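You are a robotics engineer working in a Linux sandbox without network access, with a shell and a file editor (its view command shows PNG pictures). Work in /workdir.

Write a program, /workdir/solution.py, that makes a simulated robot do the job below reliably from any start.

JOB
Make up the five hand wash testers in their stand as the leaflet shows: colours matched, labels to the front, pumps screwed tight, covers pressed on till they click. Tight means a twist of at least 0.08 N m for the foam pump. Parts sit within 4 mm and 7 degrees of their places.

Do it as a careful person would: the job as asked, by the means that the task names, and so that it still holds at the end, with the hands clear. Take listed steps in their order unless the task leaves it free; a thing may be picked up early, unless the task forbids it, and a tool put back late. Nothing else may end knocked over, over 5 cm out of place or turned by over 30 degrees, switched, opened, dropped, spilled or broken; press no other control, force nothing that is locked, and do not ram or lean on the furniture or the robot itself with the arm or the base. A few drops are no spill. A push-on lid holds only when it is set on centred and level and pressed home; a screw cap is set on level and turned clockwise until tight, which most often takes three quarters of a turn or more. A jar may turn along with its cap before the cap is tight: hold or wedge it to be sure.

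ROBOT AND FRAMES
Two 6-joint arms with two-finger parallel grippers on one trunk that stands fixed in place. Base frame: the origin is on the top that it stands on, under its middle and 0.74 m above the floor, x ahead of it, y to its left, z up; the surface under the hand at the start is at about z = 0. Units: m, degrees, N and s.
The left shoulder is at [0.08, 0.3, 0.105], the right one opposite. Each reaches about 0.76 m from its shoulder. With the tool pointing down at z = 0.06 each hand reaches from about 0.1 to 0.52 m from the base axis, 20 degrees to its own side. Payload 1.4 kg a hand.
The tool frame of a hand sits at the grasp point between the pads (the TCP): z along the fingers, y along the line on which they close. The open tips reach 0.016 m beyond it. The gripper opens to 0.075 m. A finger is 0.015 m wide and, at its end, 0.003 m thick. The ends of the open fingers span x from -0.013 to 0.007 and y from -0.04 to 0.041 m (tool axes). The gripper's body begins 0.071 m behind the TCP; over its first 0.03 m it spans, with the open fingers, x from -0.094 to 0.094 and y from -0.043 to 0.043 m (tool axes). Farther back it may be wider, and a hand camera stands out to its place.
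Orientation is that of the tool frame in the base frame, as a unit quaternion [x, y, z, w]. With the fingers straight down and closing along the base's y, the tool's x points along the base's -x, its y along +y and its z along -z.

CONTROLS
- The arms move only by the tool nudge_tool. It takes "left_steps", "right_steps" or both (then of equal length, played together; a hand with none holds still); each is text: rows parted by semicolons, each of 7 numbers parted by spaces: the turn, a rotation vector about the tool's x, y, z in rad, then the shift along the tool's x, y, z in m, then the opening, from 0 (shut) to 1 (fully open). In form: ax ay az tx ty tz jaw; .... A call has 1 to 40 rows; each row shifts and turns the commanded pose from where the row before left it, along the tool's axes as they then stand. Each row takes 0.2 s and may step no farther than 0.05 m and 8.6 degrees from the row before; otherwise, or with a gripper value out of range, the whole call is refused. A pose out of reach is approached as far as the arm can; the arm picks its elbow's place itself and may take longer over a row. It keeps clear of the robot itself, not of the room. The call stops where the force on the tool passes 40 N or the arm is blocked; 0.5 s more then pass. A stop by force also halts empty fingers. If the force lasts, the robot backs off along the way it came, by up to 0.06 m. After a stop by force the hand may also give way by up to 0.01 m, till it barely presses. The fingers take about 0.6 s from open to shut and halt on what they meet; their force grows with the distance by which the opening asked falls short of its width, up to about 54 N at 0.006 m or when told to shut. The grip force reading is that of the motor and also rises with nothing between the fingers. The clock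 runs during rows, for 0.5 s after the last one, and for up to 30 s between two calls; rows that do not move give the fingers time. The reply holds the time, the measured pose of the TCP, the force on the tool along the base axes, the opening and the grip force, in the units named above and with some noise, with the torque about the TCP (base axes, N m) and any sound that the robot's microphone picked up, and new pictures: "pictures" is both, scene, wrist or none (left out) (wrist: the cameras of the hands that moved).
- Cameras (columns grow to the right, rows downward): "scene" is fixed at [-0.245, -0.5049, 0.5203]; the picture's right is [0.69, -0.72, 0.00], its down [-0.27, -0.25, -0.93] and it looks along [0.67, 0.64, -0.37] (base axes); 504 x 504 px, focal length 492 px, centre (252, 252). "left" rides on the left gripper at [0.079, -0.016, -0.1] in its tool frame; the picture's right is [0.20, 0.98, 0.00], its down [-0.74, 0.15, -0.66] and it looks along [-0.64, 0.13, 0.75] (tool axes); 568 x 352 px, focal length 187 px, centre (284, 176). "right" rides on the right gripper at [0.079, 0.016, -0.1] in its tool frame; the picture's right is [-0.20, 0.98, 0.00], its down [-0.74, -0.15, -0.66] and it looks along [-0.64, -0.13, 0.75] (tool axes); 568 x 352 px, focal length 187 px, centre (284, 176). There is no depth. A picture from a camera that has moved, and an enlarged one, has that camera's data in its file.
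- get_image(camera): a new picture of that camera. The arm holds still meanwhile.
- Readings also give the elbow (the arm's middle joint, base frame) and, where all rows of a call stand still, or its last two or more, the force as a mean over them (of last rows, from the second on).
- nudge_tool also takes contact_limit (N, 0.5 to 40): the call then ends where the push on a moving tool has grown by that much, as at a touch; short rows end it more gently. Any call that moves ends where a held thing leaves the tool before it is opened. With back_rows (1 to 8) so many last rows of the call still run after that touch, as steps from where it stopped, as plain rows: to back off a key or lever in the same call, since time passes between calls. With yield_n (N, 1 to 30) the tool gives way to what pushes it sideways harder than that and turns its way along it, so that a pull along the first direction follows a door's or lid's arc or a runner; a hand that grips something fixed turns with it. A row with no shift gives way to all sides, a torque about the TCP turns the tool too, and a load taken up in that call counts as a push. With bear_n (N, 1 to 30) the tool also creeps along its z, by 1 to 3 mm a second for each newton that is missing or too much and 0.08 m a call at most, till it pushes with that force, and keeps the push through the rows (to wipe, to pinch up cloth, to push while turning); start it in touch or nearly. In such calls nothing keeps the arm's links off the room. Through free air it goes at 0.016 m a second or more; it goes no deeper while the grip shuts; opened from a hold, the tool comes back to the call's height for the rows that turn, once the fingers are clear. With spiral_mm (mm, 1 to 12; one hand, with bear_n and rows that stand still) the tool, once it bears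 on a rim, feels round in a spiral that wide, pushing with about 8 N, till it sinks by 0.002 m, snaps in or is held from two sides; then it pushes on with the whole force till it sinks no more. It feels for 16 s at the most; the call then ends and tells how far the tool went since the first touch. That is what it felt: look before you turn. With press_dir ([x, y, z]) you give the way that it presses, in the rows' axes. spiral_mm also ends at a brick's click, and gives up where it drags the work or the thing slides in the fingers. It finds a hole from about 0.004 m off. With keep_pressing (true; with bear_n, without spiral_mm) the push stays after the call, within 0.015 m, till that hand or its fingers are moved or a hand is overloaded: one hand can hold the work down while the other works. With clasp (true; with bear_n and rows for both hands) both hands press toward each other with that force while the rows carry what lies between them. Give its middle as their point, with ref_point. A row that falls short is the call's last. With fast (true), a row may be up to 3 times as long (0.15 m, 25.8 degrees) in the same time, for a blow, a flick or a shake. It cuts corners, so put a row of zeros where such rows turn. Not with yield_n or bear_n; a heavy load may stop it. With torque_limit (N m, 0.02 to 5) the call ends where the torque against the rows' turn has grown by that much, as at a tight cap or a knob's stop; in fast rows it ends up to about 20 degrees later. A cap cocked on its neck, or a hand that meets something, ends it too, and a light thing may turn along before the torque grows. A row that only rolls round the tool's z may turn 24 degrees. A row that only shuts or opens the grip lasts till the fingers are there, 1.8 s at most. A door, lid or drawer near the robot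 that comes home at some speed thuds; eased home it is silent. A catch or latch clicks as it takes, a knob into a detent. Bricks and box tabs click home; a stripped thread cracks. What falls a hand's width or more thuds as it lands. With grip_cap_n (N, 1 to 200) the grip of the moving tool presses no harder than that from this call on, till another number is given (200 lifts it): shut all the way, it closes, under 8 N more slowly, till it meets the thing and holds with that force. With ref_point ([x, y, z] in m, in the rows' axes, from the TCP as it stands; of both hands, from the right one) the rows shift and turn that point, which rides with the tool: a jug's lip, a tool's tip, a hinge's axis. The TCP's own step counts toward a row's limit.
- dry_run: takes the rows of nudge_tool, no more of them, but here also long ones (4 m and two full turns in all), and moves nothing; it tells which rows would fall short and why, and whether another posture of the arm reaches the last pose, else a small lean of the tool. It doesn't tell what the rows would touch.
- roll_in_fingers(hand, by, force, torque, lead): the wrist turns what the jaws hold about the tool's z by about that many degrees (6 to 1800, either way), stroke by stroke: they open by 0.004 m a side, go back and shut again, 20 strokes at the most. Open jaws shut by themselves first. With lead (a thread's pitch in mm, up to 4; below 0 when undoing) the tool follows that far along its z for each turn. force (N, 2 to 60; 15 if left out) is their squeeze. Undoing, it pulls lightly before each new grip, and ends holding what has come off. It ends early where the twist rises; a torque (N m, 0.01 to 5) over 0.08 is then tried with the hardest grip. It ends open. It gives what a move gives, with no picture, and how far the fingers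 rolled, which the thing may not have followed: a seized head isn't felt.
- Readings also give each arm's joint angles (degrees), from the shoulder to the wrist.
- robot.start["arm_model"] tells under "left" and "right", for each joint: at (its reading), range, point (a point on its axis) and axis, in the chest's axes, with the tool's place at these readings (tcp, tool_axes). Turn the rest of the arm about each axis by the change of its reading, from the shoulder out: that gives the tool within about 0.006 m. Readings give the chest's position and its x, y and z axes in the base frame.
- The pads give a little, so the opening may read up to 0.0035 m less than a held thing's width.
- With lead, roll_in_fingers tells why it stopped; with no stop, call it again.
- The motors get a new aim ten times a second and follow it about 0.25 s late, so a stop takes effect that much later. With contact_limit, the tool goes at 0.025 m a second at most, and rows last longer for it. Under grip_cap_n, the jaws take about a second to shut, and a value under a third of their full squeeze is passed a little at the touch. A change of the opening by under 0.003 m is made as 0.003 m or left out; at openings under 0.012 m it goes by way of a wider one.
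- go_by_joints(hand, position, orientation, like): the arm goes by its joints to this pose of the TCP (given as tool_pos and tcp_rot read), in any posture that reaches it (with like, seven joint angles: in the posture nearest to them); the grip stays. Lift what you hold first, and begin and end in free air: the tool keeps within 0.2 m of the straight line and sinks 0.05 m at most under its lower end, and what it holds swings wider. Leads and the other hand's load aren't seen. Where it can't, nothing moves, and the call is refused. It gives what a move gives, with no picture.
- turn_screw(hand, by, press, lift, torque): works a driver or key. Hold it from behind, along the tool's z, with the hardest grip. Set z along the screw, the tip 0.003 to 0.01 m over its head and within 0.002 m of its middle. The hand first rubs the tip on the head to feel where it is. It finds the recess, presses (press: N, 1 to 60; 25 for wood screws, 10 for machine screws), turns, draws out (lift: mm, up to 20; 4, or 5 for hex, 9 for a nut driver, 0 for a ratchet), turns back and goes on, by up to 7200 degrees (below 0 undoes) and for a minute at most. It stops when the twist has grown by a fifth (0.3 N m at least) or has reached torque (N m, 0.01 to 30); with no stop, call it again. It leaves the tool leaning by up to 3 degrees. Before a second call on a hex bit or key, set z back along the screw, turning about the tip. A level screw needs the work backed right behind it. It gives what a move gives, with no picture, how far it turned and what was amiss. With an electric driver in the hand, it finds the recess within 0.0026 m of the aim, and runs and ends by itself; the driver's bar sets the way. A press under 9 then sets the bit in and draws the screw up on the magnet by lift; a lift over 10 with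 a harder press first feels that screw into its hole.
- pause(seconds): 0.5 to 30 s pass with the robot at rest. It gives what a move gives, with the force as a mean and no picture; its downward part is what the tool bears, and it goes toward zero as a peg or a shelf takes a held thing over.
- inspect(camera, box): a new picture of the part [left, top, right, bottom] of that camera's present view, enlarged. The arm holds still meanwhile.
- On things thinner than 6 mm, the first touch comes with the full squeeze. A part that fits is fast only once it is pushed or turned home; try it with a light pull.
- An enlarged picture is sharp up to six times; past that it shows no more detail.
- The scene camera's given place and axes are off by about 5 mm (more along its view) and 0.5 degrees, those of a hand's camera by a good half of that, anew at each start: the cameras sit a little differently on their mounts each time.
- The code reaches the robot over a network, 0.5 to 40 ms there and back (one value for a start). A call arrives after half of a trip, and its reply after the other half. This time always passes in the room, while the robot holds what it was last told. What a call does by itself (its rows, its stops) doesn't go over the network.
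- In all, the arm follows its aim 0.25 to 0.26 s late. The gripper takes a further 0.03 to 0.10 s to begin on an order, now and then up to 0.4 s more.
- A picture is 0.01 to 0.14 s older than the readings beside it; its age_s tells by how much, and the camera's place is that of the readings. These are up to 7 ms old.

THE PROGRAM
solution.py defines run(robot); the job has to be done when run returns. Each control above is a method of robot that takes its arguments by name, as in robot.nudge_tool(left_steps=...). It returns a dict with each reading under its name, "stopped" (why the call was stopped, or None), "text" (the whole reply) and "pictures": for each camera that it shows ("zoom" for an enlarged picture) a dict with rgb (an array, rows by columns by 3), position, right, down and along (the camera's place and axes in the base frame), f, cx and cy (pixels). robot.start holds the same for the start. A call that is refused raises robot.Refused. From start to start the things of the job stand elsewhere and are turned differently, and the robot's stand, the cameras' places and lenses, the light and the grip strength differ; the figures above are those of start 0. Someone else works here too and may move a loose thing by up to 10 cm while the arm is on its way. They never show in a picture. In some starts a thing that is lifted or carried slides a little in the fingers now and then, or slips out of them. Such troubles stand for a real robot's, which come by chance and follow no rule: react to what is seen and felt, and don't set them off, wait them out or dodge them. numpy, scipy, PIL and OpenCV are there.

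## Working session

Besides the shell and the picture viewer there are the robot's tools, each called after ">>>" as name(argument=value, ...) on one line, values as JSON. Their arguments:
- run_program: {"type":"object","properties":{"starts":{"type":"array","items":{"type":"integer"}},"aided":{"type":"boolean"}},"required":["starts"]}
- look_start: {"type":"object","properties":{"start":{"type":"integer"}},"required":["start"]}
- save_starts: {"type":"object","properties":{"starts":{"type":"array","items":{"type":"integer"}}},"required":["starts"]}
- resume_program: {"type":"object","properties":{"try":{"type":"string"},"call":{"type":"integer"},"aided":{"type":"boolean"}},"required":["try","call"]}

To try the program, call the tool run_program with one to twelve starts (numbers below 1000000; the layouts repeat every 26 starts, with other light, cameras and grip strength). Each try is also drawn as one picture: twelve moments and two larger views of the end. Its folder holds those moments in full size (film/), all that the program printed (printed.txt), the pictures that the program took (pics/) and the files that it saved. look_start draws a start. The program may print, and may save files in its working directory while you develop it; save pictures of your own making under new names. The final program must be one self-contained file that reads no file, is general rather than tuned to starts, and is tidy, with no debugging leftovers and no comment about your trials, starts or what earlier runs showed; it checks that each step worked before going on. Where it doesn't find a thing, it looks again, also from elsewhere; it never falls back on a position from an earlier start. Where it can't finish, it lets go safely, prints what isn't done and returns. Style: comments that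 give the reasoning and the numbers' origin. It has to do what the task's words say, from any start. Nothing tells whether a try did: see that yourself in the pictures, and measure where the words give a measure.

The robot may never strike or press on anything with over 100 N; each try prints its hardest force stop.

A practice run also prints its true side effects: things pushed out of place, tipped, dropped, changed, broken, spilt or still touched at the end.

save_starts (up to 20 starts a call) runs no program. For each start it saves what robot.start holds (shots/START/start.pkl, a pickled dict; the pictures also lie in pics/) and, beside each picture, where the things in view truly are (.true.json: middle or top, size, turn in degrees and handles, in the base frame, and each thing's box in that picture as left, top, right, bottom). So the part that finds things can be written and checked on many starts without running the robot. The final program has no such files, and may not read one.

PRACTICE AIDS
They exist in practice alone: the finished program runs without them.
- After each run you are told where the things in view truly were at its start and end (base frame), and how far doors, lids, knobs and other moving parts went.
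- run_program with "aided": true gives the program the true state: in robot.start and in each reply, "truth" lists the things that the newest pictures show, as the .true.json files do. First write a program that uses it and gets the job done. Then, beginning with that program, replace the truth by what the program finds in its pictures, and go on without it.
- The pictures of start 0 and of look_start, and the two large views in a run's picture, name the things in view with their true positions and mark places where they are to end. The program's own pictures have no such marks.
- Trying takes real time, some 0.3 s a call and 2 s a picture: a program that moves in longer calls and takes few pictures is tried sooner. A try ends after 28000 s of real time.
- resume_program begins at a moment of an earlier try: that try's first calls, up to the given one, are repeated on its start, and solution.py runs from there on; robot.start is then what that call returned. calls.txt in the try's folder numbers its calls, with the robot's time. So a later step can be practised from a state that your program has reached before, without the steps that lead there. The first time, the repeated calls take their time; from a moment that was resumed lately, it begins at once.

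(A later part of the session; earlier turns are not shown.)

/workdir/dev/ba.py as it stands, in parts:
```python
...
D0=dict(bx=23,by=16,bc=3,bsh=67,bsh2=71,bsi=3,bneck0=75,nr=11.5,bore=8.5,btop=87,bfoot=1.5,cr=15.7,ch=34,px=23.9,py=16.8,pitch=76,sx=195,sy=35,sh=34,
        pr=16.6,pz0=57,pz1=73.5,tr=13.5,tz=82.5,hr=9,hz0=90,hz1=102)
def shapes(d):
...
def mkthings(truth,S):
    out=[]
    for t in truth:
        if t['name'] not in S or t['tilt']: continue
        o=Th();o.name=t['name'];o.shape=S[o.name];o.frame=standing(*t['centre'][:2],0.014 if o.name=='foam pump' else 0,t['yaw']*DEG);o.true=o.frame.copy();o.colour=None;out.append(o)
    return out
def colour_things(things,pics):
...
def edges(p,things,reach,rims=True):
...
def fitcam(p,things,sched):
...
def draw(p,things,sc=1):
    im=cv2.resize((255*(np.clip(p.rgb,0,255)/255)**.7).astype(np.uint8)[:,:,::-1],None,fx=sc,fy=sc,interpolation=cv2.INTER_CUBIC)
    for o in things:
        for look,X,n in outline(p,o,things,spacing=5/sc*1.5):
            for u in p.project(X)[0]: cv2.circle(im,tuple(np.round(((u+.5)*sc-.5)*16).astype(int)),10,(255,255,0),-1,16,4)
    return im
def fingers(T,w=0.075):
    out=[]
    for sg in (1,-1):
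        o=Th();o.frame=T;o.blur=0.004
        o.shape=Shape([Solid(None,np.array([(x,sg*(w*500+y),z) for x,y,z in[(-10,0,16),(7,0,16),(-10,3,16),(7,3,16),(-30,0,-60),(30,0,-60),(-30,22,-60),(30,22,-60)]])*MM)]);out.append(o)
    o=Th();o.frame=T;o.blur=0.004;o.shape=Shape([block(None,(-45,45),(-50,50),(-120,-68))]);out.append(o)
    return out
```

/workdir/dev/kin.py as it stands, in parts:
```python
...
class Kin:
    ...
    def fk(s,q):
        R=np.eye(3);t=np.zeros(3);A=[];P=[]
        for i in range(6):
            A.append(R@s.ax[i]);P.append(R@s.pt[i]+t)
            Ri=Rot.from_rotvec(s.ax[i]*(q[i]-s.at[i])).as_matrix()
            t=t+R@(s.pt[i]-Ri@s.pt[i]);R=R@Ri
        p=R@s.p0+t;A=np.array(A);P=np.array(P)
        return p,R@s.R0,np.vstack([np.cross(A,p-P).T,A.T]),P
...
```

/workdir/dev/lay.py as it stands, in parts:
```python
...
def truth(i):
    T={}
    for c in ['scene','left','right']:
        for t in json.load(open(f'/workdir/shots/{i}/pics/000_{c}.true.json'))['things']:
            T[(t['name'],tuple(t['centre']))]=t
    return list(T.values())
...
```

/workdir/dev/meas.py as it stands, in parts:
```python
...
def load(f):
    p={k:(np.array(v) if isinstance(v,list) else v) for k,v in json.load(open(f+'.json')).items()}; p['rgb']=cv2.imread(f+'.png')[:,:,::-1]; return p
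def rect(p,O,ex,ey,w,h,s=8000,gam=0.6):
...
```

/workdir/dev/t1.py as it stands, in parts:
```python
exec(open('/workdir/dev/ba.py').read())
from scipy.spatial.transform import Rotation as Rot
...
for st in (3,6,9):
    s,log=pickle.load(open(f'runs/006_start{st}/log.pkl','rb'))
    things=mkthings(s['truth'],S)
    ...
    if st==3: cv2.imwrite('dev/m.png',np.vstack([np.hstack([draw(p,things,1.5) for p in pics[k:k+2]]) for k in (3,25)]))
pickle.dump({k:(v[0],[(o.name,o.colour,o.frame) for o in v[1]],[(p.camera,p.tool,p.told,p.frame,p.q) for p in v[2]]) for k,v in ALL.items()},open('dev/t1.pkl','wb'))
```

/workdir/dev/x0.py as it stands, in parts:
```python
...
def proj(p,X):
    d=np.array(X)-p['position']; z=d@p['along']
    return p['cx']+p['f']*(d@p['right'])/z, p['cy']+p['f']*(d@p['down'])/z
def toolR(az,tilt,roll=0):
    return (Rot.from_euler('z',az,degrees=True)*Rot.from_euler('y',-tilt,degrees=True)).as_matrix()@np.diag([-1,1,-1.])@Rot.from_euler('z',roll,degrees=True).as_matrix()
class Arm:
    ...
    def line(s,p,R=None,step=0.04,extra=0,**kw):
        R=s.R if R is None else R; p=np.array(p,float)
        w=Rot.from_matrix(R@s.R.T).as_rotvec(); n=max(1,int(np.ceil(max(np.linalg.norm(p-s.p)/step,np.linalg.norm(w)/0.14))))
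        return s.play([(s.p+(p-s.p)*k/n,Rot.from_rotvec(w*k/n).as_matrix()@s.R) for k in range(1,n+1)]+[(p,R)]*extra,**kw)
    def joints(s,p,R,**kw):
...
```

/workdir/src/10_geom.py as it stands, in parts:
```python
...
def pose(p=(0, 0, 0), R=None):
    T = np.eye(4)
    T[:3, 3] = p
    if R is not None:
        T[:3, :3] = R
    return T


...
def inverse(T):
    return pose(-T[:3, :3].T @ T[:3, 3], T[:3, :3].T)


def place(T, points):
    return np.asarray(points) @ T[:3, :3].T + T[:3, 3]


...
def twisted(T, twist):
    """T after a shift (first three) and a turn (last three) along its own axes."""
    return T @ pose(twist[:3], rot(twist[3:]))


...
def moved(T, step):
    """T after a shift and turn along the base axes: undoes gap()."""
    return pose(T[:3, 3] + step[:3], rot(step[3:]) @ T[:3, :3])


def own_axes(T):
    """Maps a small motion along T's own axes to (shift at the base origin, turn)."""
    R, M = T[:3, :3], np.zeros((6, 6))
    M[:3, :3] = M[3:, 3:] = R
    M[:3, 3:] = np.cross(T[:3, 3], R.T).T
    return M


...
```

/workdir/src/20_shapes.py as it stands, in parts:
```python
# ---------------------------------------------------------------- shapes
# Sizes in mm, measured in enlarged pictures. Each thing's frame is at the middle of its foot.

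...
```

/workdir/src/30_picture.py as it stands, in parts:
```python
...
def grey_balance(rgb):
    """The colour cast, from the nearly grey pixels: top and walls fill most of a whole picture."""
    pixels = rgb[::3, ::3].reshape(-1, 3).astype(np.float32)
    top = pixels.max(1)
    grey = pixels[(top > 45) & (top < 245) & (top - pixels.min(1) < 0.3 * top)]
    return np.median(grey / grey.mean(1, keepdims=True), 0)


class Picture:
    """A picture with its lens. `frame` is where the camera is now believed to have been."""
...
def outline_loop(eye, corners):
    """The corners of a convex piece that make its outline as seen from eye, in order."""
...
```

View /workdir/dev/m.png

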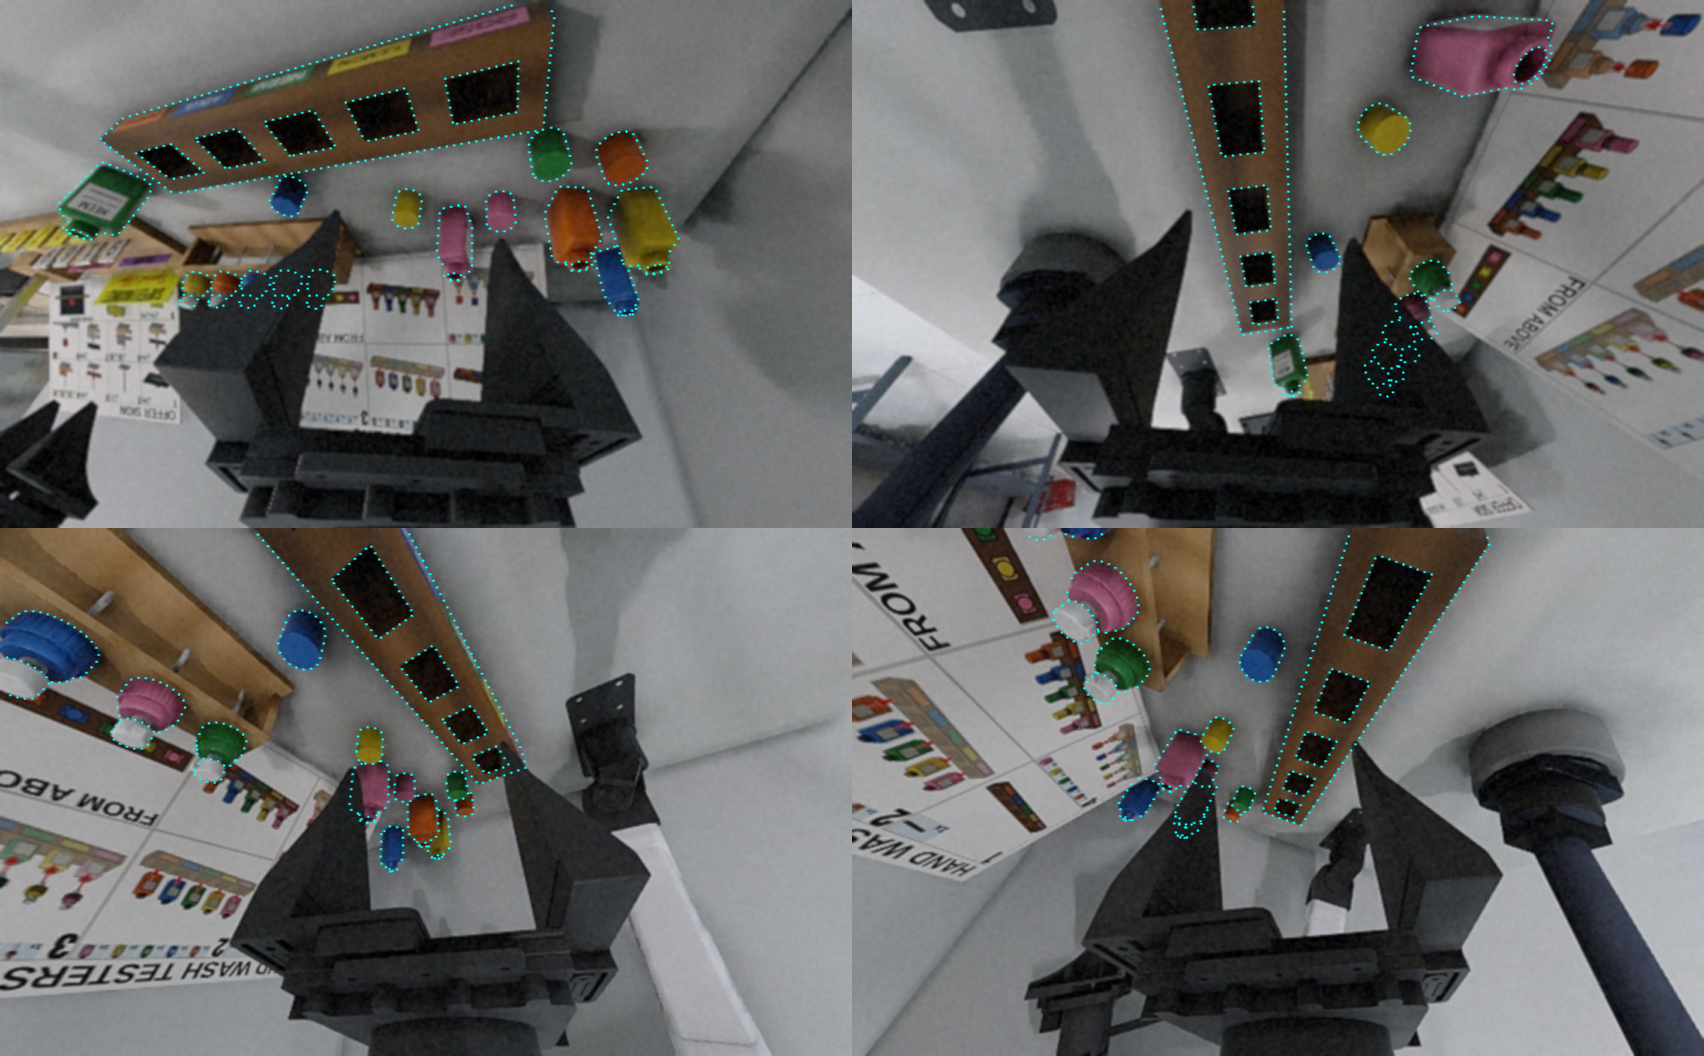

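```bash
cd /workdir; cat > dev/t2.py <<'E'
exec(open('/workdir/dev/ba.py').read())
from scipy.spatial.transform import Rotation as Rot
from meas import load
T1=pickle.load(open('dev/t1.pkl','rb'))
D=dict(D0); S=shapes(D)
free=[k for k in D if k not in('sx','pitch','sh')]
sets=[]
for st in (3,6,9):
    s,log=pickle.load(open(f'runs/006_start{st}/log.pkl','rb'))
    things=mkthings(s['truth'],S)
    for o,(n,c,f) in zip(things,T1[st][1]): o.colour=c
    bal={c:grey_balance(s['pictures'][c]['rgb']) for c in s['pictures']}
    pics=[]
    for (h,pc,Rc,r),(c,tool,told,fr,q) in zip([l for l in log if l[0]!='scene'],T1[st][2]):
        p=Picture(r['pictures'][h],h,bal[h]);p.tool=tool;p.q=q;p.frame=fr;p.extra=fingers(fr@inverse(told)@tool);p.g=len(pics)
        n=fitcam(p,things,(3,))
        if np.median(np.abs(p.res))<0.6 and n>120: pics.append(p)
    g=len(pics)
    zs=[Picture(list(l[3]['pictures'].values())[0],'scene',bal['scene']) for l in log if l[0]=='scene']
    if st==6: zs+=[Picture(load(f'runs/004_start6/pics/{k:03d}_zoom'),'scene',bal['scene']) for k in (8,10,11,12)]
    fitcam(zs[0],things,(8,5,3))
    for p in zs: p.frame=zs[0].frame;p.g=g
    sets.append((st,things,pics+zs,g+1))
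s=pickle.load(open('shots/5/start.pkl','rb')); from lay import truth
things=mkthings(truth(5),S); b=grey_balance(s['pictures']['scene']['rgb']); p0=Picture(s['pictures']['scene'],'scene',b); colour_things(things,[p0]); fitcam(p0,things,(8,5,3))
zs=[p0]+[Picture(load(f[:-4]),'scene',b) for f in sorted(glob.glob('runs/005_start5/pics/*zoom.png'))]
for p in zs: p.frame=p0.frame;p.g=0
sets.append((5,things,zs,1))
def allpts(sh): return [s.corners for s in sh.solids]+list(sh.rims)
for rnd in range(6):
    S=shapes(D); dS=[shapes({**D,k:D[k]+.1}) for k in free]
    dP={n:[np.stack([(allpts(d[n])[i]-P)/.1 for d in dS],-1) for i,P in enumerate(allpts(S[n]))] for n in S}
    N=len(free)+sum(6*g+3*len(t) for _,t,_,g in sets); H=np.zeros((N,N));bb=np.zeros(N);off=len(free);res={}
    H[range(len(free)),range(len(free))]+=1/2.**2; bb[:len(free)]+=np.array([D0[k]-D[k] for k in free])/2.**2
    for st,things,pics,G in sets:
        for o in things:o.shape=S[o.name]
        to=off+6*G
        for k,o in enumerate(things):
            i=to+3*k; w=np.array([1/.0004**2]*2+[1/(.4*DEG)**2]); H[range(i,i+3),range(i,i+3)]+=w; bb[i:i+3]+=w*gap(o.frame,o.true)[[0,1,5]]
        for p in pics:
            for k,look,X,n,r,c,J in edges(p,things,(8 if rnd<2 else 4) if p.f>1000 else 3):
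                o=things[k]; Xo=place(inverse(o.frame),X); go=J[:,:3]@o.frame[:3,:3]
                Jd=np.zeros((len(X),len(free))); best=np.full(len(X),1e9)
                for pi,(P,dp) in enumerate(zip(allpts(o.shape),dP[o.name])):
                    if (look=='dark')!=(pi>=len(o.shape.solids)): continue
                    L=P if look=='dark' else outline_loop(place(inverse(o.frame),p.frame[:3,3]),P)
                    ia=np.array([np.argmin(((P-l)**2).sum(1)) for l in L]); ib=np.roll(ia,-1); A=P[ia];V=P[ib]-A
                    t=np.clip(((Xo[:,None]-A)*V).sum(2)/(V*V).sum(1),0,1); dist=np.linalg.norm(A+t[...,None]*V-Xo[:,None],axis=2); j=dist.argmin(1); tt=t[range(len(X)),j]; dd=dist.min(1)
                    dX=dp[ia[j]]*(1-tt)[:,None,None]+dp[ib[j]]*tt[:,None,None]; m=dd<best; best[m]=dd[m]; Jd[m]=np.einsum('ni,nik->nk',go,dX)[m]
                Jo=(J@own_axes(pose(o.frame[:3,3])))[:,[0,1,5]]; Jc=-J@own_axes(p.frame)
                Jf=np.c_[Jd,Jc,Jo]; idx=np.r_[range(len(free)),range(off+6*p.g,off+6*p.g+6),range(to+3*k,to+3*k+3)]
                sg=np.hypot(0.4,0.0001*np.linalg.norm(J[:,:3],axis=1))*(3 if rnd<2 else 1); w=1/sg**2/(1+(r/sg/1.5)**2)/4
                H[np.ix_(idx,idx)]+=(Jf.T*w)@Jf; bb[idx]+=(Jf.T*w)@r; res.setdefault((o.name,look if look in('dark','white','wood') else 'own',p.f>1000),[]).append(r)
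        off=to+3*len(things)
    H+=np.eye(N)*1e-3; x=np.linalg.solve(H,bb); sd=np.sqrt(np.diag(np.linalg.inv(H))); off=len(free)
    for i,k in enumerate(free): D[k]+=x[i]
    for st,things,pics,G in sets:
        for p in pics: p.frame=twisted(p.frame,x[off+6*p.g:off+6*p.g+6]); p.cov=np.linalg.inv(H[off+6*p.g:off+6*p.g+6,off+6*p.g:off+6*p.g+6])
        off+=6*G
        for o in things: v=x[off:off+3]; o.frame=moved(o.frame,np.array([v[0],v[1],0,0,0,v[2]])); off+=3
print(' '.join('%s=%.2f(%.2f)'%(k,D[k],sd[i]) for i,k in enumerate(free)))
for k,v in sorted(res.items()): v=np.hstack(v); print(k,len(v),'%.2f %.2f'%(np.median(v),np.median(np.abs(v))))
pickle.dump({st:[(p.camera,p.tool,p.told,p.frame,p.q,p.cov) for p in pics if p.camera!='scene'] for st,things,pics,G in sets[:3]},open('dev/t2.pkl','wb'))
st,things,pics,G=sets[3]
cv2.imwrite('dev/m.png',np.hstack([draw(pics[k],things,1.1) for k in (1,5,6)]))
E
time python3 dev/t2.py
```

```text
bx=22.43(0.03) by=15.32(0.04) bc=3.37(0.12) bsh=70.52(0.09) bsh2=72.69(0.28) bsi=1.96(0.30) bneck0=73.90(0.73) nr=11.49(0.03) bore=8.36(0.02) btop=86.50(0.06) bfoot=2.13(0.15) cr=15.47(0.01) ch=34.25(0.04) px=23.82(0.01) py=16.81(0.01) sy=34.77(0.01) pr=16.70(0.02) pz0=57.52(0.12) pz1=73.33(0.14) tr=13.26(0.07) tz=82.07(0.16) hr=9.02(0.02) hz0=90.59(0.12) hz1=101.56(0.12)
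('foam pump', 'own', False) 2159 -0.03 0.20
('foam pump', 'own', True) 806 0.02 0.35
('foam pump', 'white', False) 1366 0.05 0.21
('foam pump', 'white', True) 428 -0.05 0.19
('pump cover', 'own', False) 5300 -0.11 0.20
('pump cover', 'own', True) 2043 0.11 0.30
('tester bottle', 'dark', False) 874 -0.18 0.33
('tester bottle', 'dark', True) 306 0.17 0.24
('tester bottle', 'own', False) 4591 -0.05 0.29
('tester bottle', 'own', True) 1642 0.03 0.38
('tester stand', 'dark', False) 9682 -0.05 0.11
('tester stand', 'dark', True) 2333 0.07 0.14
('tester stand', 'wood', False) 8925 -0.05 0.15
('tester stand', 'wood', True) 1841 0.06 0.18
real	0m27.241s
user	0m27.800s
sys	0m0.368s
```

View /workdir/dev/m.png

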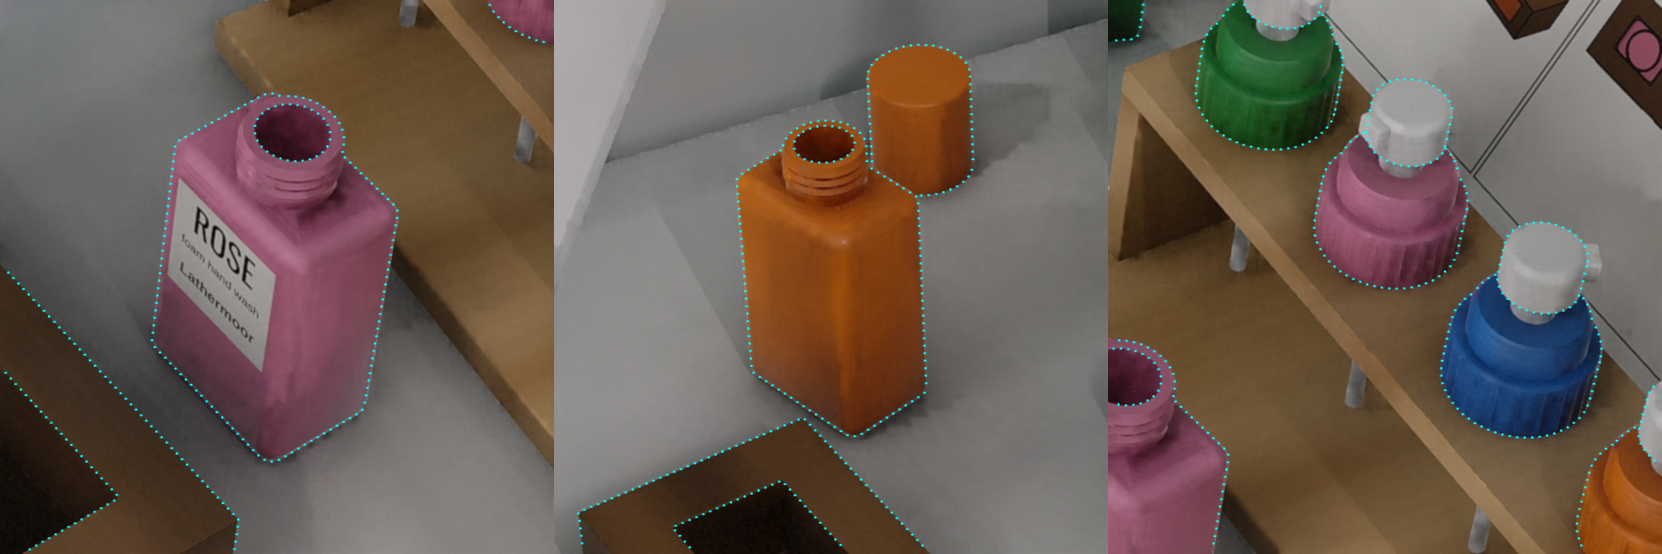

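```bash
cd /workdir
cat > dev/t3.py <<'E'
exec(open('/workdir/dev/ba.py').read())
from kin import Kin
from scipy.optimize import least_squares
np.set_printoptions(precision=2,suppress=True,linewidth=160)
T=pickle.load(open('dev/t2.pkl','rb'))
def grav(K,q):
    p,R,J,P=K.fk(q); A=J[3:].T
    ms=[(1,1.2,(P[1]+P[2])/2),(2,1.0,(P[2]+P[3])/2),(3,.45,P[4]),(4,.35,P[5]),(5,.6,p+R@[0,0,-.085]),(5,.05,p+R@[0.079,0,-.1])]
    return np.array([sum(A[i]@np.cross(c-P[i],[0,0,-9.8*m]) for j,m,c in ms if j>=i) for i in range(6)])
for st in T:
  s=pickle.load(open(f'shots/{st}/start.pkl','rb'))
  for h in ('left','right'):
    K=Kin(s['arm_model'][h],np.array(s['chest position'])); V=[v for v in T[st] if v[0]==h]
    G=[grav(K,v[4]) for v in V]
    if st==3 and h=='left':
        print('fk vs read',np.array([gap(pose(*K.fk(v[4])[:2]),v[1]) for v in V]).std(0)*1000, 'grav',np.mean(G,0),np.std(G,0))
        print('mount',np.array([gap(inverse(V[0][1])@V[0][2],inverse(v[1])@v[2]) for v in V]).std(0)*1000)
    def res(x,mode,raw=False):
        out=[]
        for v,g in zip(V,G):
            dq=x[:6]*DEG+(x[12:18]*DEG*g if mode>0 else 0)+(x[18:24]*DEG*np.tanh(g/0.03) if mode>1 else 0)
            tool=pose(*K.fk(v[4]+dq)[:2])@inverse(pose(*K.fk(v[4])[:2]))@v[1]
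            if mode>2: tool=moved(tool,np.r_[x[24:27]*MM,0,0,0])
            cam=twisted(tool@inverse(v[1])@v[2],np.r_[x[6:9]*MM,x[9:12]*DEG]); e=gap(cam,v[3]); out.append(np.r_[e[:3]/MM,e[3:]/DEG])
        if raw: return np.array(out)
        return np.r_[(np.array(out)/[.5,.5,.5,.15,.15,.15]).ravel(),x/np.array([3]*6+[3]*3+[.3]*3+[3]*6+[1]*6+[2]*3)]
    for mode in (0,1,2):
        x=least_squares(res,np.zeros(27),args=(mode,),loss='soft_l1').x; e=res(x,mode,True)
        print(st,h[0],mode,len(V),'res',np.median(np.abs(e),0)*1.48,'off',x[:6],*(('k',x[12:18]) if mode else ()),*(('b',x[18:24]) if mode>1 else ()))
    print('    mount',x[6:12])
E
python3 dev/t3.py
```

```text
fk vs read [0.14 0.21 0.21 0.96 0.84 1.08] grav [ 0.    3.26  5.03  0.36 -0.15  0.04] [0.   1.16 0.23 0.23 0.17 0.05]
mount [0.25 0.38 0.12 0.67 0.92 0.71]
3 l 0 17 res [2.23 1.98 2.2  0.2  0.43 0.16] off [-1.94  1.75 -0.49  2.81 -0.56 -2.65]
3 l 1 17 res [2.14 2.55 1.05 0.51 0.28 0.15] off [-1.93  2.75 -5.16  3.   -0.5  -2.66] k [-0.   -0.27  0.95 -1.07 -0.35  0.25]
3 l 2 17 res [2.12 2.53 1.04 0.5  0.26 0.13] off [-1.95  2.53 -4.88  2.77 -0.5  -2.68] k [ 0.   -0.27  0.95 -1.02 -0.65 -0.15] b [-0.    0.22 -0.3   0.2   0.11  0.04]
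    mount [ 5.87 -0.85  5.91 -0.18 -0.09 -0.15]
3 r 0 22 res [0.55 0.53 0.65 0.1  0.15 0.3 ] off [ 0.49  0.72 -0.    0.57  1.66 -1.81]
3 r 1 22 res [0.51 0.42 0.7  0.1  0.09 0.27] off [ 0.5   0.43 -1.01  0.65  1.69 -1.79] k [ 0.    0.04  0.19 -0.2   0.73 -0.19]
3 r 2 22 res [0.5  0.41 0.7  0.1  0.09 0.28] off [ 0.5   0.38 -0.96  0.58  1.69 -1.79] k [-0.    0.04  0.2  -0.2   0.56 -0.47] b [ 0.    0.04 -0.1   0.06  0.04  0.03]
    mount [ 0.46  0.12 -5.67  0.18 -0.03 -0.08]
6 l 0 20 res [1.52 1.83 2.48 0.17 0.26 0.27] off [ 2.38 -2.74  3.03 -4.61  1.23  1.96]
6 l 1 20 res [1.39 1.58 1.33 0.26 0.17 0.25] off [ 2.39 -3.96  8.73 -4.97  1.19  1.9 ] k [ 0.    0.25 -1.21  1.91  1.84  1.88]
6 l 2 20 res [1.38 1.73 1.34 0.23 0.15 0.26] off [ 2.39 -3.67  8.13 -4.76  1.18  1.86] k [-0.    0.25 -1.15  1.91  1.93 -1.3 ] b [-0.   -0.27  0.33 -0.29 -0.01  0.3 ]
    mount [-1.34 -0.71 -1.06  0.89  0.42  0.39]
6 r 0 18 res [2.34 2.29 3.08 0.34 0.63 0.28] off [ 3.13 -1.62  1.81 -3.87  1.64  7.79]
6 r 1 18 res [2.37 2.42 3.08 0.33 0.43 0.29] off [ 3.32 -3.02  6.05 -5.32  1.77  7.94] k [-0.    0.24 -0.76  1.51  3.99 -0.21]
6 r 2 18 res [2.37 2.49 3.08 0.36 0.42 0.28] off [ 3.31 -2.77  5.86 -5.03  1.77  7.93] k [-0.    0.24 -0.78  1.52  3.77 -0.31] b [-0.   -0.23  0.31 -0.3   0.08  0.01]
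    mount [ 0.97  4.81 -1.89  0.94  0.16  0.16]
9 l 0 20 res [0.86 0.92 0.74 0.21 0.2  0.23] off [ 0.96  1.01 -0.07  0.95  3.2  -4.58]
9 l 1 20 res [0.96 0.97 0.62 0.22 0.16 0.27] off [ 0.97  1.15 -1.97  1.11  3.17 -4.6 ] k [ 0.   -0.05  0.3   0.19  0.59  0.97]
9 l 2 20 res [1.1  1.02 0.58 0.19 0.13 0.25] off [ 0.98  1.07 -1.99  0.47  3.16 -4.59] k [ 0.   -0.06  0.36  0.02  0.97 -1.35] b [ 0.    0.11 -0.19  0.59 -0.09  0.22]
    mount [ 0.11 -3.38 -1.12  0.31 -0.09 -0.05]
9 r 0 19 res [0.96 0.44 0.91 0.3  0.26 0.21] off [-0.6   0.71  0.05  1.77  1.33  1.36]
9 r 1 19 res [1.1  0.57 0.72 0.13 0.14 0.21] off [-0.57  0.36 -2.13  1.85  1.33  1.4 ] k [ 0.    0.07  0.37  0.01  1.21 -0.28]
9 r 2 19 res [0.98 0.53 0.77 0.15 0.14 0.18] off [-0.58  0.19 -0.76  1.49  1.32  1.37] k [0.   0.04 0.14 0.33 0.76 0.87] b [-0.    0.29 -0.08  0.15  0.1  -0.12]
    mount [-1.17 -0.35  1.57  0.01 -0.18 -0.07]
```

```bash
cd /workdir; cat > dev/t4.py <<'E'
exec(open('/workdir/dev/t3.py').read().split('for st in T:')[0])
sets=[]
for st in T:
  s=pickle.load(open(f'shots/{st}/start.pkl','rb'))
  for h in ('left','right'):
    K=Kin(s['arm_model'][h],np.array(s['chest position'])); V=[v for v in T[st] if v[0]==h]; rows=[]; qp=K.at
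    for v in V:
        p,R,J,P=K.fk(v[4]); g=grav(K,v[4]); c=v[3][:3,3]
        def at(o,Jx): return np.vstack([Jx[:3]+np.cross(Jx[3:].T,c-o).T,Jx[3:]])
        Jc=at(p,J); RR=np.kron(np.eye(2),R); sc=np.diag([MM]*3+[DEG]*3)
        B={'off':Jc*3*DEG,'mount':at(c,RR)@np.diag([3*MM]*3+[.3*DEG]*3),'k':Jc*g*DEG*.5,'gain':Jc*(v[4]-K.at)*.03,'tool':at(p,RR)@sc*3,'base':at(P[0],np.eye(6))@sc*3,
           'tcprot':at(p,np.eye(6))[:,3:]*3*DEG,'shift':np.eye(6)[:,:3]*5*MM,'back':Jc*np.sign(v[4]-qp)*.5*DEG,'gsign':Jc*np.tanh(g/.03)*.5*DEG,'sin':np.c_[Jc*np.sin(v[4]),Jc*np.cos(v[4])]*2*DEG,
           'links':np.hstack([at(P[i],np.eye(6))@np.diag([1*MM]*3+[.7*DEG]*3) for i in range(6)])}
        rows.append((gap(v[2],v[3]),B,v)); qp=v[4]
    sets.append((st,h,rows,K))
W=1/np.array([.5*MM]*3+[.15*DEG]*3)
for model in ('off mount','off mount k','off mount gain','off mount tool','off mount base','off mount tcprot','off mount shift','off mount back','off mount gsign','off mount sin','off mount links','off mount k shift','off mount k tool base','off mount k back gain tool base','mount tool tcprot shift'):
    out=[]
    for st,h,rows,K in sets:
        A=np.array([np.hstack([B[k] for k in model.split()])*W[:,None] for e,B,v in rows]); y=np.array([e*W for e,B,v in rows]); E=[]
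        for i in range(len(rows)):
            m=np.arange(len(rows))!=i; a=A[m].reshape(-1,A.shape[2]); b=y[m].ravel(); w=np.ones(len(b))
            for _ in range(4):
                x=np.linalg.solve((a.T*w)@a+np.eye(a.shape[1]),(a.T*w)@b); w=1/np.sqrt(1+((b-a@x)/2)**2)
            E.append((y[i]-A[i]@x)/W)
        E=np.array(E); out.append('%.2f/%.2f'%(np.median(np.linalg.norm(E[:,:3],axis=1))/MM,np.median(np.linalg.norm(E[:,3:],axis=1))/DEG))
    print('%-34s'%model,*out)
E
python3 dev/t4.py
```

```text
off mount                          4.15/0.54 0.82/0.34 3.23/0.46 4.45/0.73 1.48/0.41 1.81/0.39
off mount k                        3.44/0.54 0.90/0.33 2.65/0.45 4.58/0.72 1.46/0.40 1.75/0.38
off mount gain                     3.02/0.72 0.88/0.28 2.48/0.56 4.84/0.82 1.36/0.39 1.78/0.41
off mount tool                     4.10/0.54 0.83/0.34 3.23/0.45 4.45/0.73 1.48/0.41 1.83/0.39
off mount base                     1.10/0.32 0.79/0.24 1.22/0.37 2.82/0.45 0.91/0.35 0.90/0.29
off mount tcprot                   3.59/0.36 0.89/0.26 2.68/0.39 3.64/0.50 1.69/0.39 1.65/0.32
off mount shift                    1.14/0.29 0.83/0.34 1.20/0.37 2.45/0.48 1.05/0.41 1.21/0.28
off mount back                     4.06/0.44 0.91/0.23 3.38/0.44 5.64/0.69 1.53/0.37 1.73/0.35
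off mount gsign                    4.02/0.58 0.79/0.34 3.17/0.41 4.34/0.71 1.50/0.38 1.81/0.41
off mount sin                      2.78/0.81 0.88/0.33 2.52/0.62 4.86/0.84 1.34/0.40 1.99/0.39
off mount links                    1.29/0.28 0.85/0.25 1.33/0.35 2.63/0.46 0.94/0.36 1.09/0.28
off mount k shift                  1.19/0.33 0.84/0.34 1.14/0.34 2.40/0.38 1.09/0.39 1.04/0.28
off mount k tool base              1.12/0.32 0.78/0.24 1.22/0.36 2.77/0.38 0.88/0.30 0.88/0.24
off mount k back gain tool base    1.06/0.27 0.56/0.14 1.26/0.31 2.61/0.33 0.88/0.23 1.03/0.18
mount tool tcprot shift            3.04/0.51 1.29/0.38 2.20/0.53 3.28/0.64 2.72/0.66 1.61/0.56
```

```bash
cd /workdir; cat > dev/t5.py <<'E'
exec(open('/workdir/dev/t3.py').read().split('for st in T:')[0])
for st in T:
  s=pickle.load(open(f'shots/{st}/start.pkl','rb'))
  for h in ('left','right'):
    K=Kin(s['arm_model'][h],np.array(s['chest position'])); V=[v for v in T[st] if v[0]==h]
    G=[grav(K,v[4]) for v in V]
    def tool(x,q,g,T0): return moved(pose(*K.fk(q+x[:6]*DEG+x[12:18]*DEG*g)[:2])@inverse(pose(*K.fk(q)[:2]))@T0,np.r_[x[18:21]*MM,0,0,0])
    def res(x,raw=False):
        out=[]
        for v,g in zip(V,G):
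            cam=twisted(tool(x,v[4],g,v[1])@inverse(v[1])@v[2],np.r_[x[6:9]*MM,x[9:12]*DEG]); e=gap(cam,v[3]); out.append(np.r_[e[:3]/MM,e[3:]/DEG])
        if raw: return np.array(out)
        return np.r_[(np.array(out)/[.5,.5,.5,.15,.15,.15]).ravel(),x/np.array([3]*6+[3]*3+[.3]*3+[.3]*6+[30]*3)]
    x=least_squares(res,np.zeros(21),loss='soft_l1').x; e=res(x,True)
    T0=pose(*K.fk(K.at)[:2]); g0=gap(T0,tool(x,K.at,grav(K,K.at),T0))
    print(st,h[0],'res',np.median(np.abs(e),0)*1.48,'off',x[:6],'k',x[13:17],'shift',x[18:],'\n     at start',g0[:3]/MM,g0[3:]/DEG,'mount',x[6:12])
    if (st,h) in((6,'right'),(3,'right')):
        qp=K.at
        for v,ee in list(zip(V,e))[:12]:
            print('       ',np.linalg.solve(K.fk(v[4])[2],np.r_[ee[:3]*MM+np.cross(ee[3:]*DEG,v[1][:3,3]-v[2][:3,3]),ee[3:]*DEG])/DEG,np.round((v[4]-qp)/DEG),np.round(v[4]/DEG)); qp=v[4]
E
python3 dev/t5.py
```

```text
3 l res [0.38 0.79 0.48 0.21 0.18 0.18] off [ 0.02 -0.08 -0.64  4.55 -0.41 -0.72] k [-0.01  0.04  0.16  0.25] shift [15.99 -0.34 -8.12] 
     at start [-0.97 -0.89 -1.3 ] [-0.39  3.86 -0.72] mount [ 2.77  0.47  3.99  0.04  0.05 -0.01]
3 r res [0.24 0.41 0.44 0.14 0.1  0.29] off [ 0.46 -0.19  0.97  0.17  1.73 -1.84] k [ 0.07 -0.01  0.05  0.23] shift [0.54 1.88 3.04] 
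     at start [-3.56 -1.9  -2.11] [-1.68  1.45  2.36] mount [ 0.29 -0.66 -4.95  0.02  0.01 -0.04]
        [-0.04 -0.2   0.32 -0.19 -0.03  0.16] [ 70.   2. -15.  -1.  -2.  46.] [70. 28. 59. 81. 88. 47.]
        [ 0.24  0.2  -0.07  0.13  0.22  0.04] [  -3.  -40.   42.  -18.   -7. -114.] [ 67. -12. 101.  63.  80. -67.]
        [-0.19 -0.01  0.49 -0.41 -0.04  0.01] [ 10.  27. -23.  12.   7.   2.] [ 78.  14.  78.  75.  87. -65.]
        [-0.04  0.14 -0.11  0.23 -0.48 -0.25] [-8. -6.  3. -4.  3. 67.] [70.  8. 82. 70. 90.  3.]
        [ 0.21  0.07  0.04 -0.06  0.04  0.1 ] [ -7. -20.  25. -10.   0. -52.] [ 63. -12. 106.  61.  90. -49.]
        [-0.04  0.1  -0.03 -0.02  0.28  0.18] [ 1.  0. -2. 14. -0.  9.] [ 64. -11. 104.  75.  90. -40.]
        [ 0.19 -0.06  0.1   0.02 -0.13 -0.19] [ -8. -14.  12. -17.   3.   9.] [ 56. -25. 116.  58.  93. -31.]
        [ 0.3  -0.42  0.07 -0.09  0.18  0.3 ] [-12.  19. -25.  19.  -2. -30.] [ 44.  -6.  91.  77.  91. -61.]
        [-0.08 -0.16  0.    0.05  0.08  0.09] [ 13.   1.   3.  -7.  -3. 101.] [57. -5. 94. 70. 89. 40.]
        [ 0.35 -0.08  0.09 -0.09  0.34 -0.04] [ -0.  -3.  15. -18.  -3.  21.] [ 57.  -8. 109.  53.  85.  61.]
        [ 0.06  0.08 -0.11  0.    0.    0.  ] [  -2.   -9.    2.    9.   -1. -114.] [ 55. -17. 112.  62.  84. -53.]
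        [ 0.04 -0.08  0.15 -0.11  0.05 -0.12] [ 10.  19. -19.   4.   3.  68.] [65.  2. 92. 65. 87. 15.]
6 l res [0.58 0.61 0.34 0.15 0.18 0.23] off [ 0.47 -0.39  0.71 -4.56  0.67  0.12] k [ 0.03 -0.06  0.01  0.18] shift [-15.94   2.83  -0.06] 
     at start [ 1.49  1.63 -3.74] [ 0.61 -4.32 -0.33] mount [-0.28  0.03  1.16  0.46  0.25  0.21]
6 r res [0.5  1.68 1.35 0.3  0.23 0.3 ] off [ 0.04  0.59 -1.32 -3.64  0.18  5.06] k [0.1  0.01 0.07 1.66] shift [-21.86  -3.8    2.38] 
     at start [-1.28 -0.05 -3.96] [-0.18 -3.46 -5.02] mount [ 0.79 -0.69  4.6   0.26  0.23  0.23]
        [-0.02  0.24 -0.71  0.82 -0.03 -0.09] [ 56. -37.  36. -26.   1. -49.] [ 56. -10. 108.  57.  91. -50.]
        [ 0.38  0.06  0.14 -0.16  0.02 -0.15] [ -8. -12.   9.  -4.   3.  18.] [ 48. -22. 117.  53.  94. -32.]
        [-0.18 -0.19  0.38 -0.28 -0.21 -0.23] [ 2. 15. -6. -3. -7. 92.] [ 50.  -7. 111.  49.  86.  61.]
        [ 0.37 -0.04 -0.08 -0.17  0.38  0.41] [  -3.   -8.    1.    8.   -1. -114.] [ 48. -15. 112.  57.  85. -54.]
        [ 0.07 -0.05  0.25 -0.35 -0.01  0.08] [ 11.  16. -17.   5.   3.  68.] [59.  2. 95. 62. 88. 15.]
        [-0.15 -0.    0.29 -0.42 -0.34 -0.17] [-16. -20.  24. -14.   1. -79.] [ 42. -18. 119.  48.  89. -64.]
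        [-0.67 -0.09 -0.15  0.16 -0.28 -0.01] [  5. -22.  10.  11.  -6. -15.] [ 48. -40. 129.  59.  83. -79.]
        [ 0.28  0.15 -0.09 -0.16  0.27  0.26] [  7.  36. -32.   5.  -2. 112.] [55. -4. 97. 64. 82. 34.]
        [ 0.26 -0.07  0.35 -0.6   0.09  0.12] [-17.  -6.  12. -12.   5. -87.] [ 38. -10. 109.  52.  87. -53.]
        [-3.1  -0.05 -3.01  3.67 -3.63 -2.52] [26.  9. -9. 17.  8.  9.] [ 64.  -1.  99.  70.  95. -44.]
        [ 0.2   0.02 -0.29  0.35  0.24 -0.15] [-16. -10.   9. -15. -15.  -1.] [ 48. -11. 108.  54.  80. -45.]
        [-0.09 -1.16  2.27 -2.4  -0.22  0.81] [  3.  12. -13.  14.   6. -16.] [ 51.   2.  95.  69.  86. -61.]
9 l res [0.32 0.61 0.5  0.16 0.14 0.25] off [ 1.16 -0.24 -0.2   2.    3.2  -4.39] k [0.   0.03 0.32 0.21] shift [ 4.25 -5.58 -4.34] 
     at start [-3.45  0.43 -1.06] [ 3.16  1.71 -5.61] mount [-0.01 -2.19 -2.14  0.2  -0.09 -0.04]
9 r res [0.69 0.44 0.52 0.15 0.17 0.17] off [ 0.64 -0.33 -1.05  2.05  1.79  2.52] k [0.13 0.22 0.15 0.57] shift [ 5.52 -0.93  0.96] 
     at start [-2.55 -0.58 -1.28] [-1.94  2.72 -1.81] mount [-0.56 -0.82  3.48 -0.07 -0.11 -0.04]
```

```bash
cd /workdir
cat dev/x0.py > solution.py; cat >> solution.py <<'E'
def run(robot):
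    s=robot.start; sc=s['pictures']['scene']; log=[]
    a=Arm(robot,'left'); b=Arm(robot,'right')
    a.line(a.p+[0,0,0.03]); a.joints([0.36,0.33,0.26],toolR(0,30))
    b.line(b.p+[0,0,0.03]); b.joints([0.25,-0.45,0.26],toolR(-38,30))
    p=np.array([0.36,0.1,0.25]); v=p-sc['position']; v/=np.linalg.norm(v)
    z=np.array([0.55,-0.6,-0.58]); z-=v*(z@v); z/=np.linalg.norm(z)
    u=np.cross(z,v)
    for name,x in (('x',v),('x',-v),('y',u),('y',-u)):
        R=np.c_[x,np.cross(z,x),z]
        a.jaw=1
        r=a.joints(p,R)
        if r is None: print('no',name); continue
        for jaw in (1,0.42,0):
            a.jaw=jaw; r=a.line(p,extra=4,pictures='wrist')
            U,V=proj(sc,p+R@[0,0,-.08]); zz=robot.inspect(camera='scene',box=[int(U-80),int(V-80),int(U+80),int(V+80)])
            log.append((name,jaw,r,zz))
    pickle.dump((s,log),open('log.pkl','wb'))
E
```

```text
(no output)
```

>>> run_program(starts=[0], aided=true)

```text
start 0: the program ran to its end; ended at 32 s after 25 calls; force stops 0; side effects: none; picture: runs/007_start0/film.png
truly, at the start (base frame, m): tester stand middle [0.286, 0.166, 0.017], turned -97.0 degrees; tester bottle middle [0.444, 0.204, 0.044], turned -13.0 degrees; tester bottle middle [0.251, 0.459, 0.044], turned 131.0 degrees; tester bottle middle [0.442, 0.346, 0.044], turned 136.0 degrees; tester bottle middle [0.46, 0.452, 0.044], turned 71.0 degrees; tester bottle middle [0.529, 0.442, 0.044], turned -170.0 degrees; foam pump middle [0.425, 0.03, 0.065], turned -98.0 degrees; pump cover middle [0.381, 0.318, 0.017], turned 85.0 degrees; foam pump middle [0.405, -0.119, 0.065], turned -48.0 degrees; pump cover middle [0.429, 0.264, 0.017], turned 111.0 degrees; foam pump middle [0.432, 0.079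, 0.065], turned 2.0 degrees; pump cover middle [0.396, 0.422, 0.017], turned 76.0 degrees; foam pump middle [0.418, -0.02, 0.065], turned 52.0 degrees; pump cover middle [0.416, 0.145, 0.017], turned 96.0 degrees; foam pump middle [0.411, -0.069, 0.065], turned 102.0 degrees; pump cover middle [0.349, 0.492, 0.017], turned -128.0 degrees
truly, at the end (base frame, m): tester stand middle [0.286, 0.166, 0.017], turned -97.0 degrees; tester bottle middle [0.444, 0.204, 0.044], turned -13.0 degrees; tester bottle middle [0.251, 0.459, 0.044], turned 131.0 degrees; tester bottle middle [0.442, 0.346, 0.044], turned 136.0 degrees; tester bottle middle [0.46, 0.452, 0.044], turned 71.0 degrees; tester bottle middle [0.529, 0.442, 0.044], turned -170.0 degrees; foam pump middle [0.425, 0.03, 0.065], turned -98.0 degrees; pump cover middle [0.381, 0.318, 0.017], turned 85.0 degrees; foam pump middle [0.405, -0.119, 0.065], turned -48.0 degrees; foam pump middle [0.432, 0.079, 0.065], turned 2.0 degrees; pump cover middle [0.396, 0.422, 0.017], turned 76.0 degrees; foam pump middle [0.418, -0.02, 0.065], turned 52.0 degrees; foam pump middle [0.411, -0.069, 0.065], turned 102.0 degrees; pump cover middle [0.349, 0.492, 0.017], turned -128.0 degrees; figure one tile middle [0.36, -0.452, 0.032], turned -90.0 degrees; sign foot middle [0.255, -0.52, 0.017], turned -90.0 degrees
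no y
```

```bash
cd /workdir; cat > dev/m3.py <<'E'
from meas import *
import pickle,glob
from scipy.spatial.transform import Rotation as Rot
s,log=pickle.load(open(sorted(glob.glob('runs/*start0/log.pkl'))[-1],'rb'))
out=[];seen=set()
for name,jaw,r,z in log:
    if (name,jaw) in seen or (name,jaw) not in (('x',1),('x',0),('y',1)): continue
    seen.add((name,jaw)); print(name,jaw,r['left_width'])
    R=Rot.from_quat(r['left_tcp_rot']).as_matrix(); p=np.array(r['left_tool_pos'])
    out.append(rect(z['pictures']['zoom'],p-0.08*R[:,2],R[:,1 if name=='x' else 0],R[:,2],.2,.24,s=3000,gam=.5))
cv2.imwrite('dev/m.png',np.hstack(out))
E
python3 dev/m3.py
```

```text
x 1 0.0749
x 0 0.0
y 1 0.0749
```

View /workdir/dev/m.png

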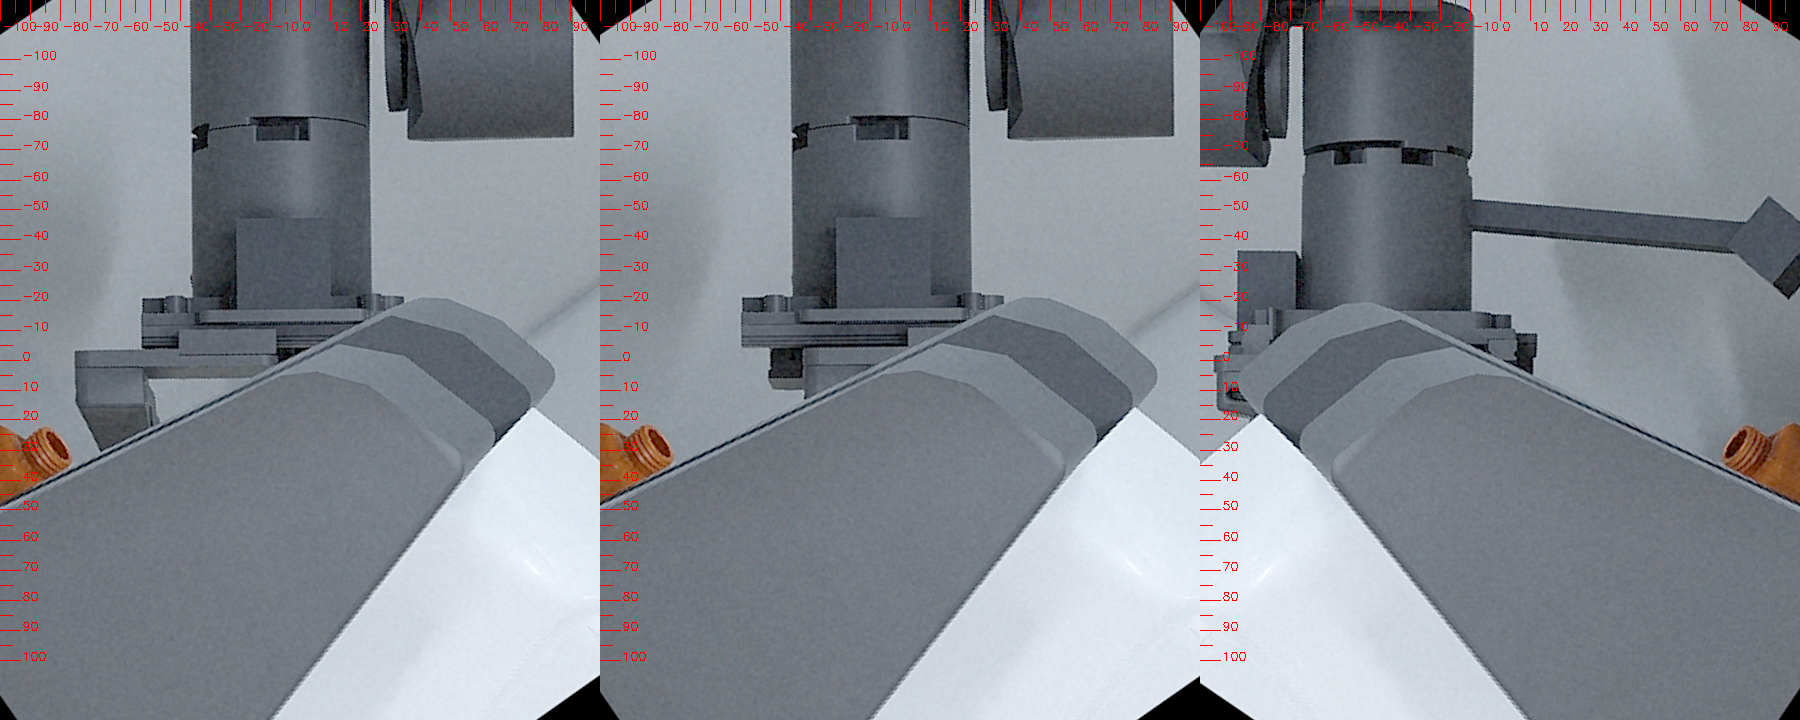

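```bash
cd /workdir; sed -i '/b.line(b.p/d; s/p=np.array(\[0.36,0.1,0.25\])/p=np.array([0.33,0.22,0.25])/' solution.py; sed -i 's/p-0.08\*R\[:,2\]/p-0.06*R[:,2]/; s/\.2,\.24,s=3000/.22,.18,s=2800/' dev/m3.py
```

```text
(no output)
```

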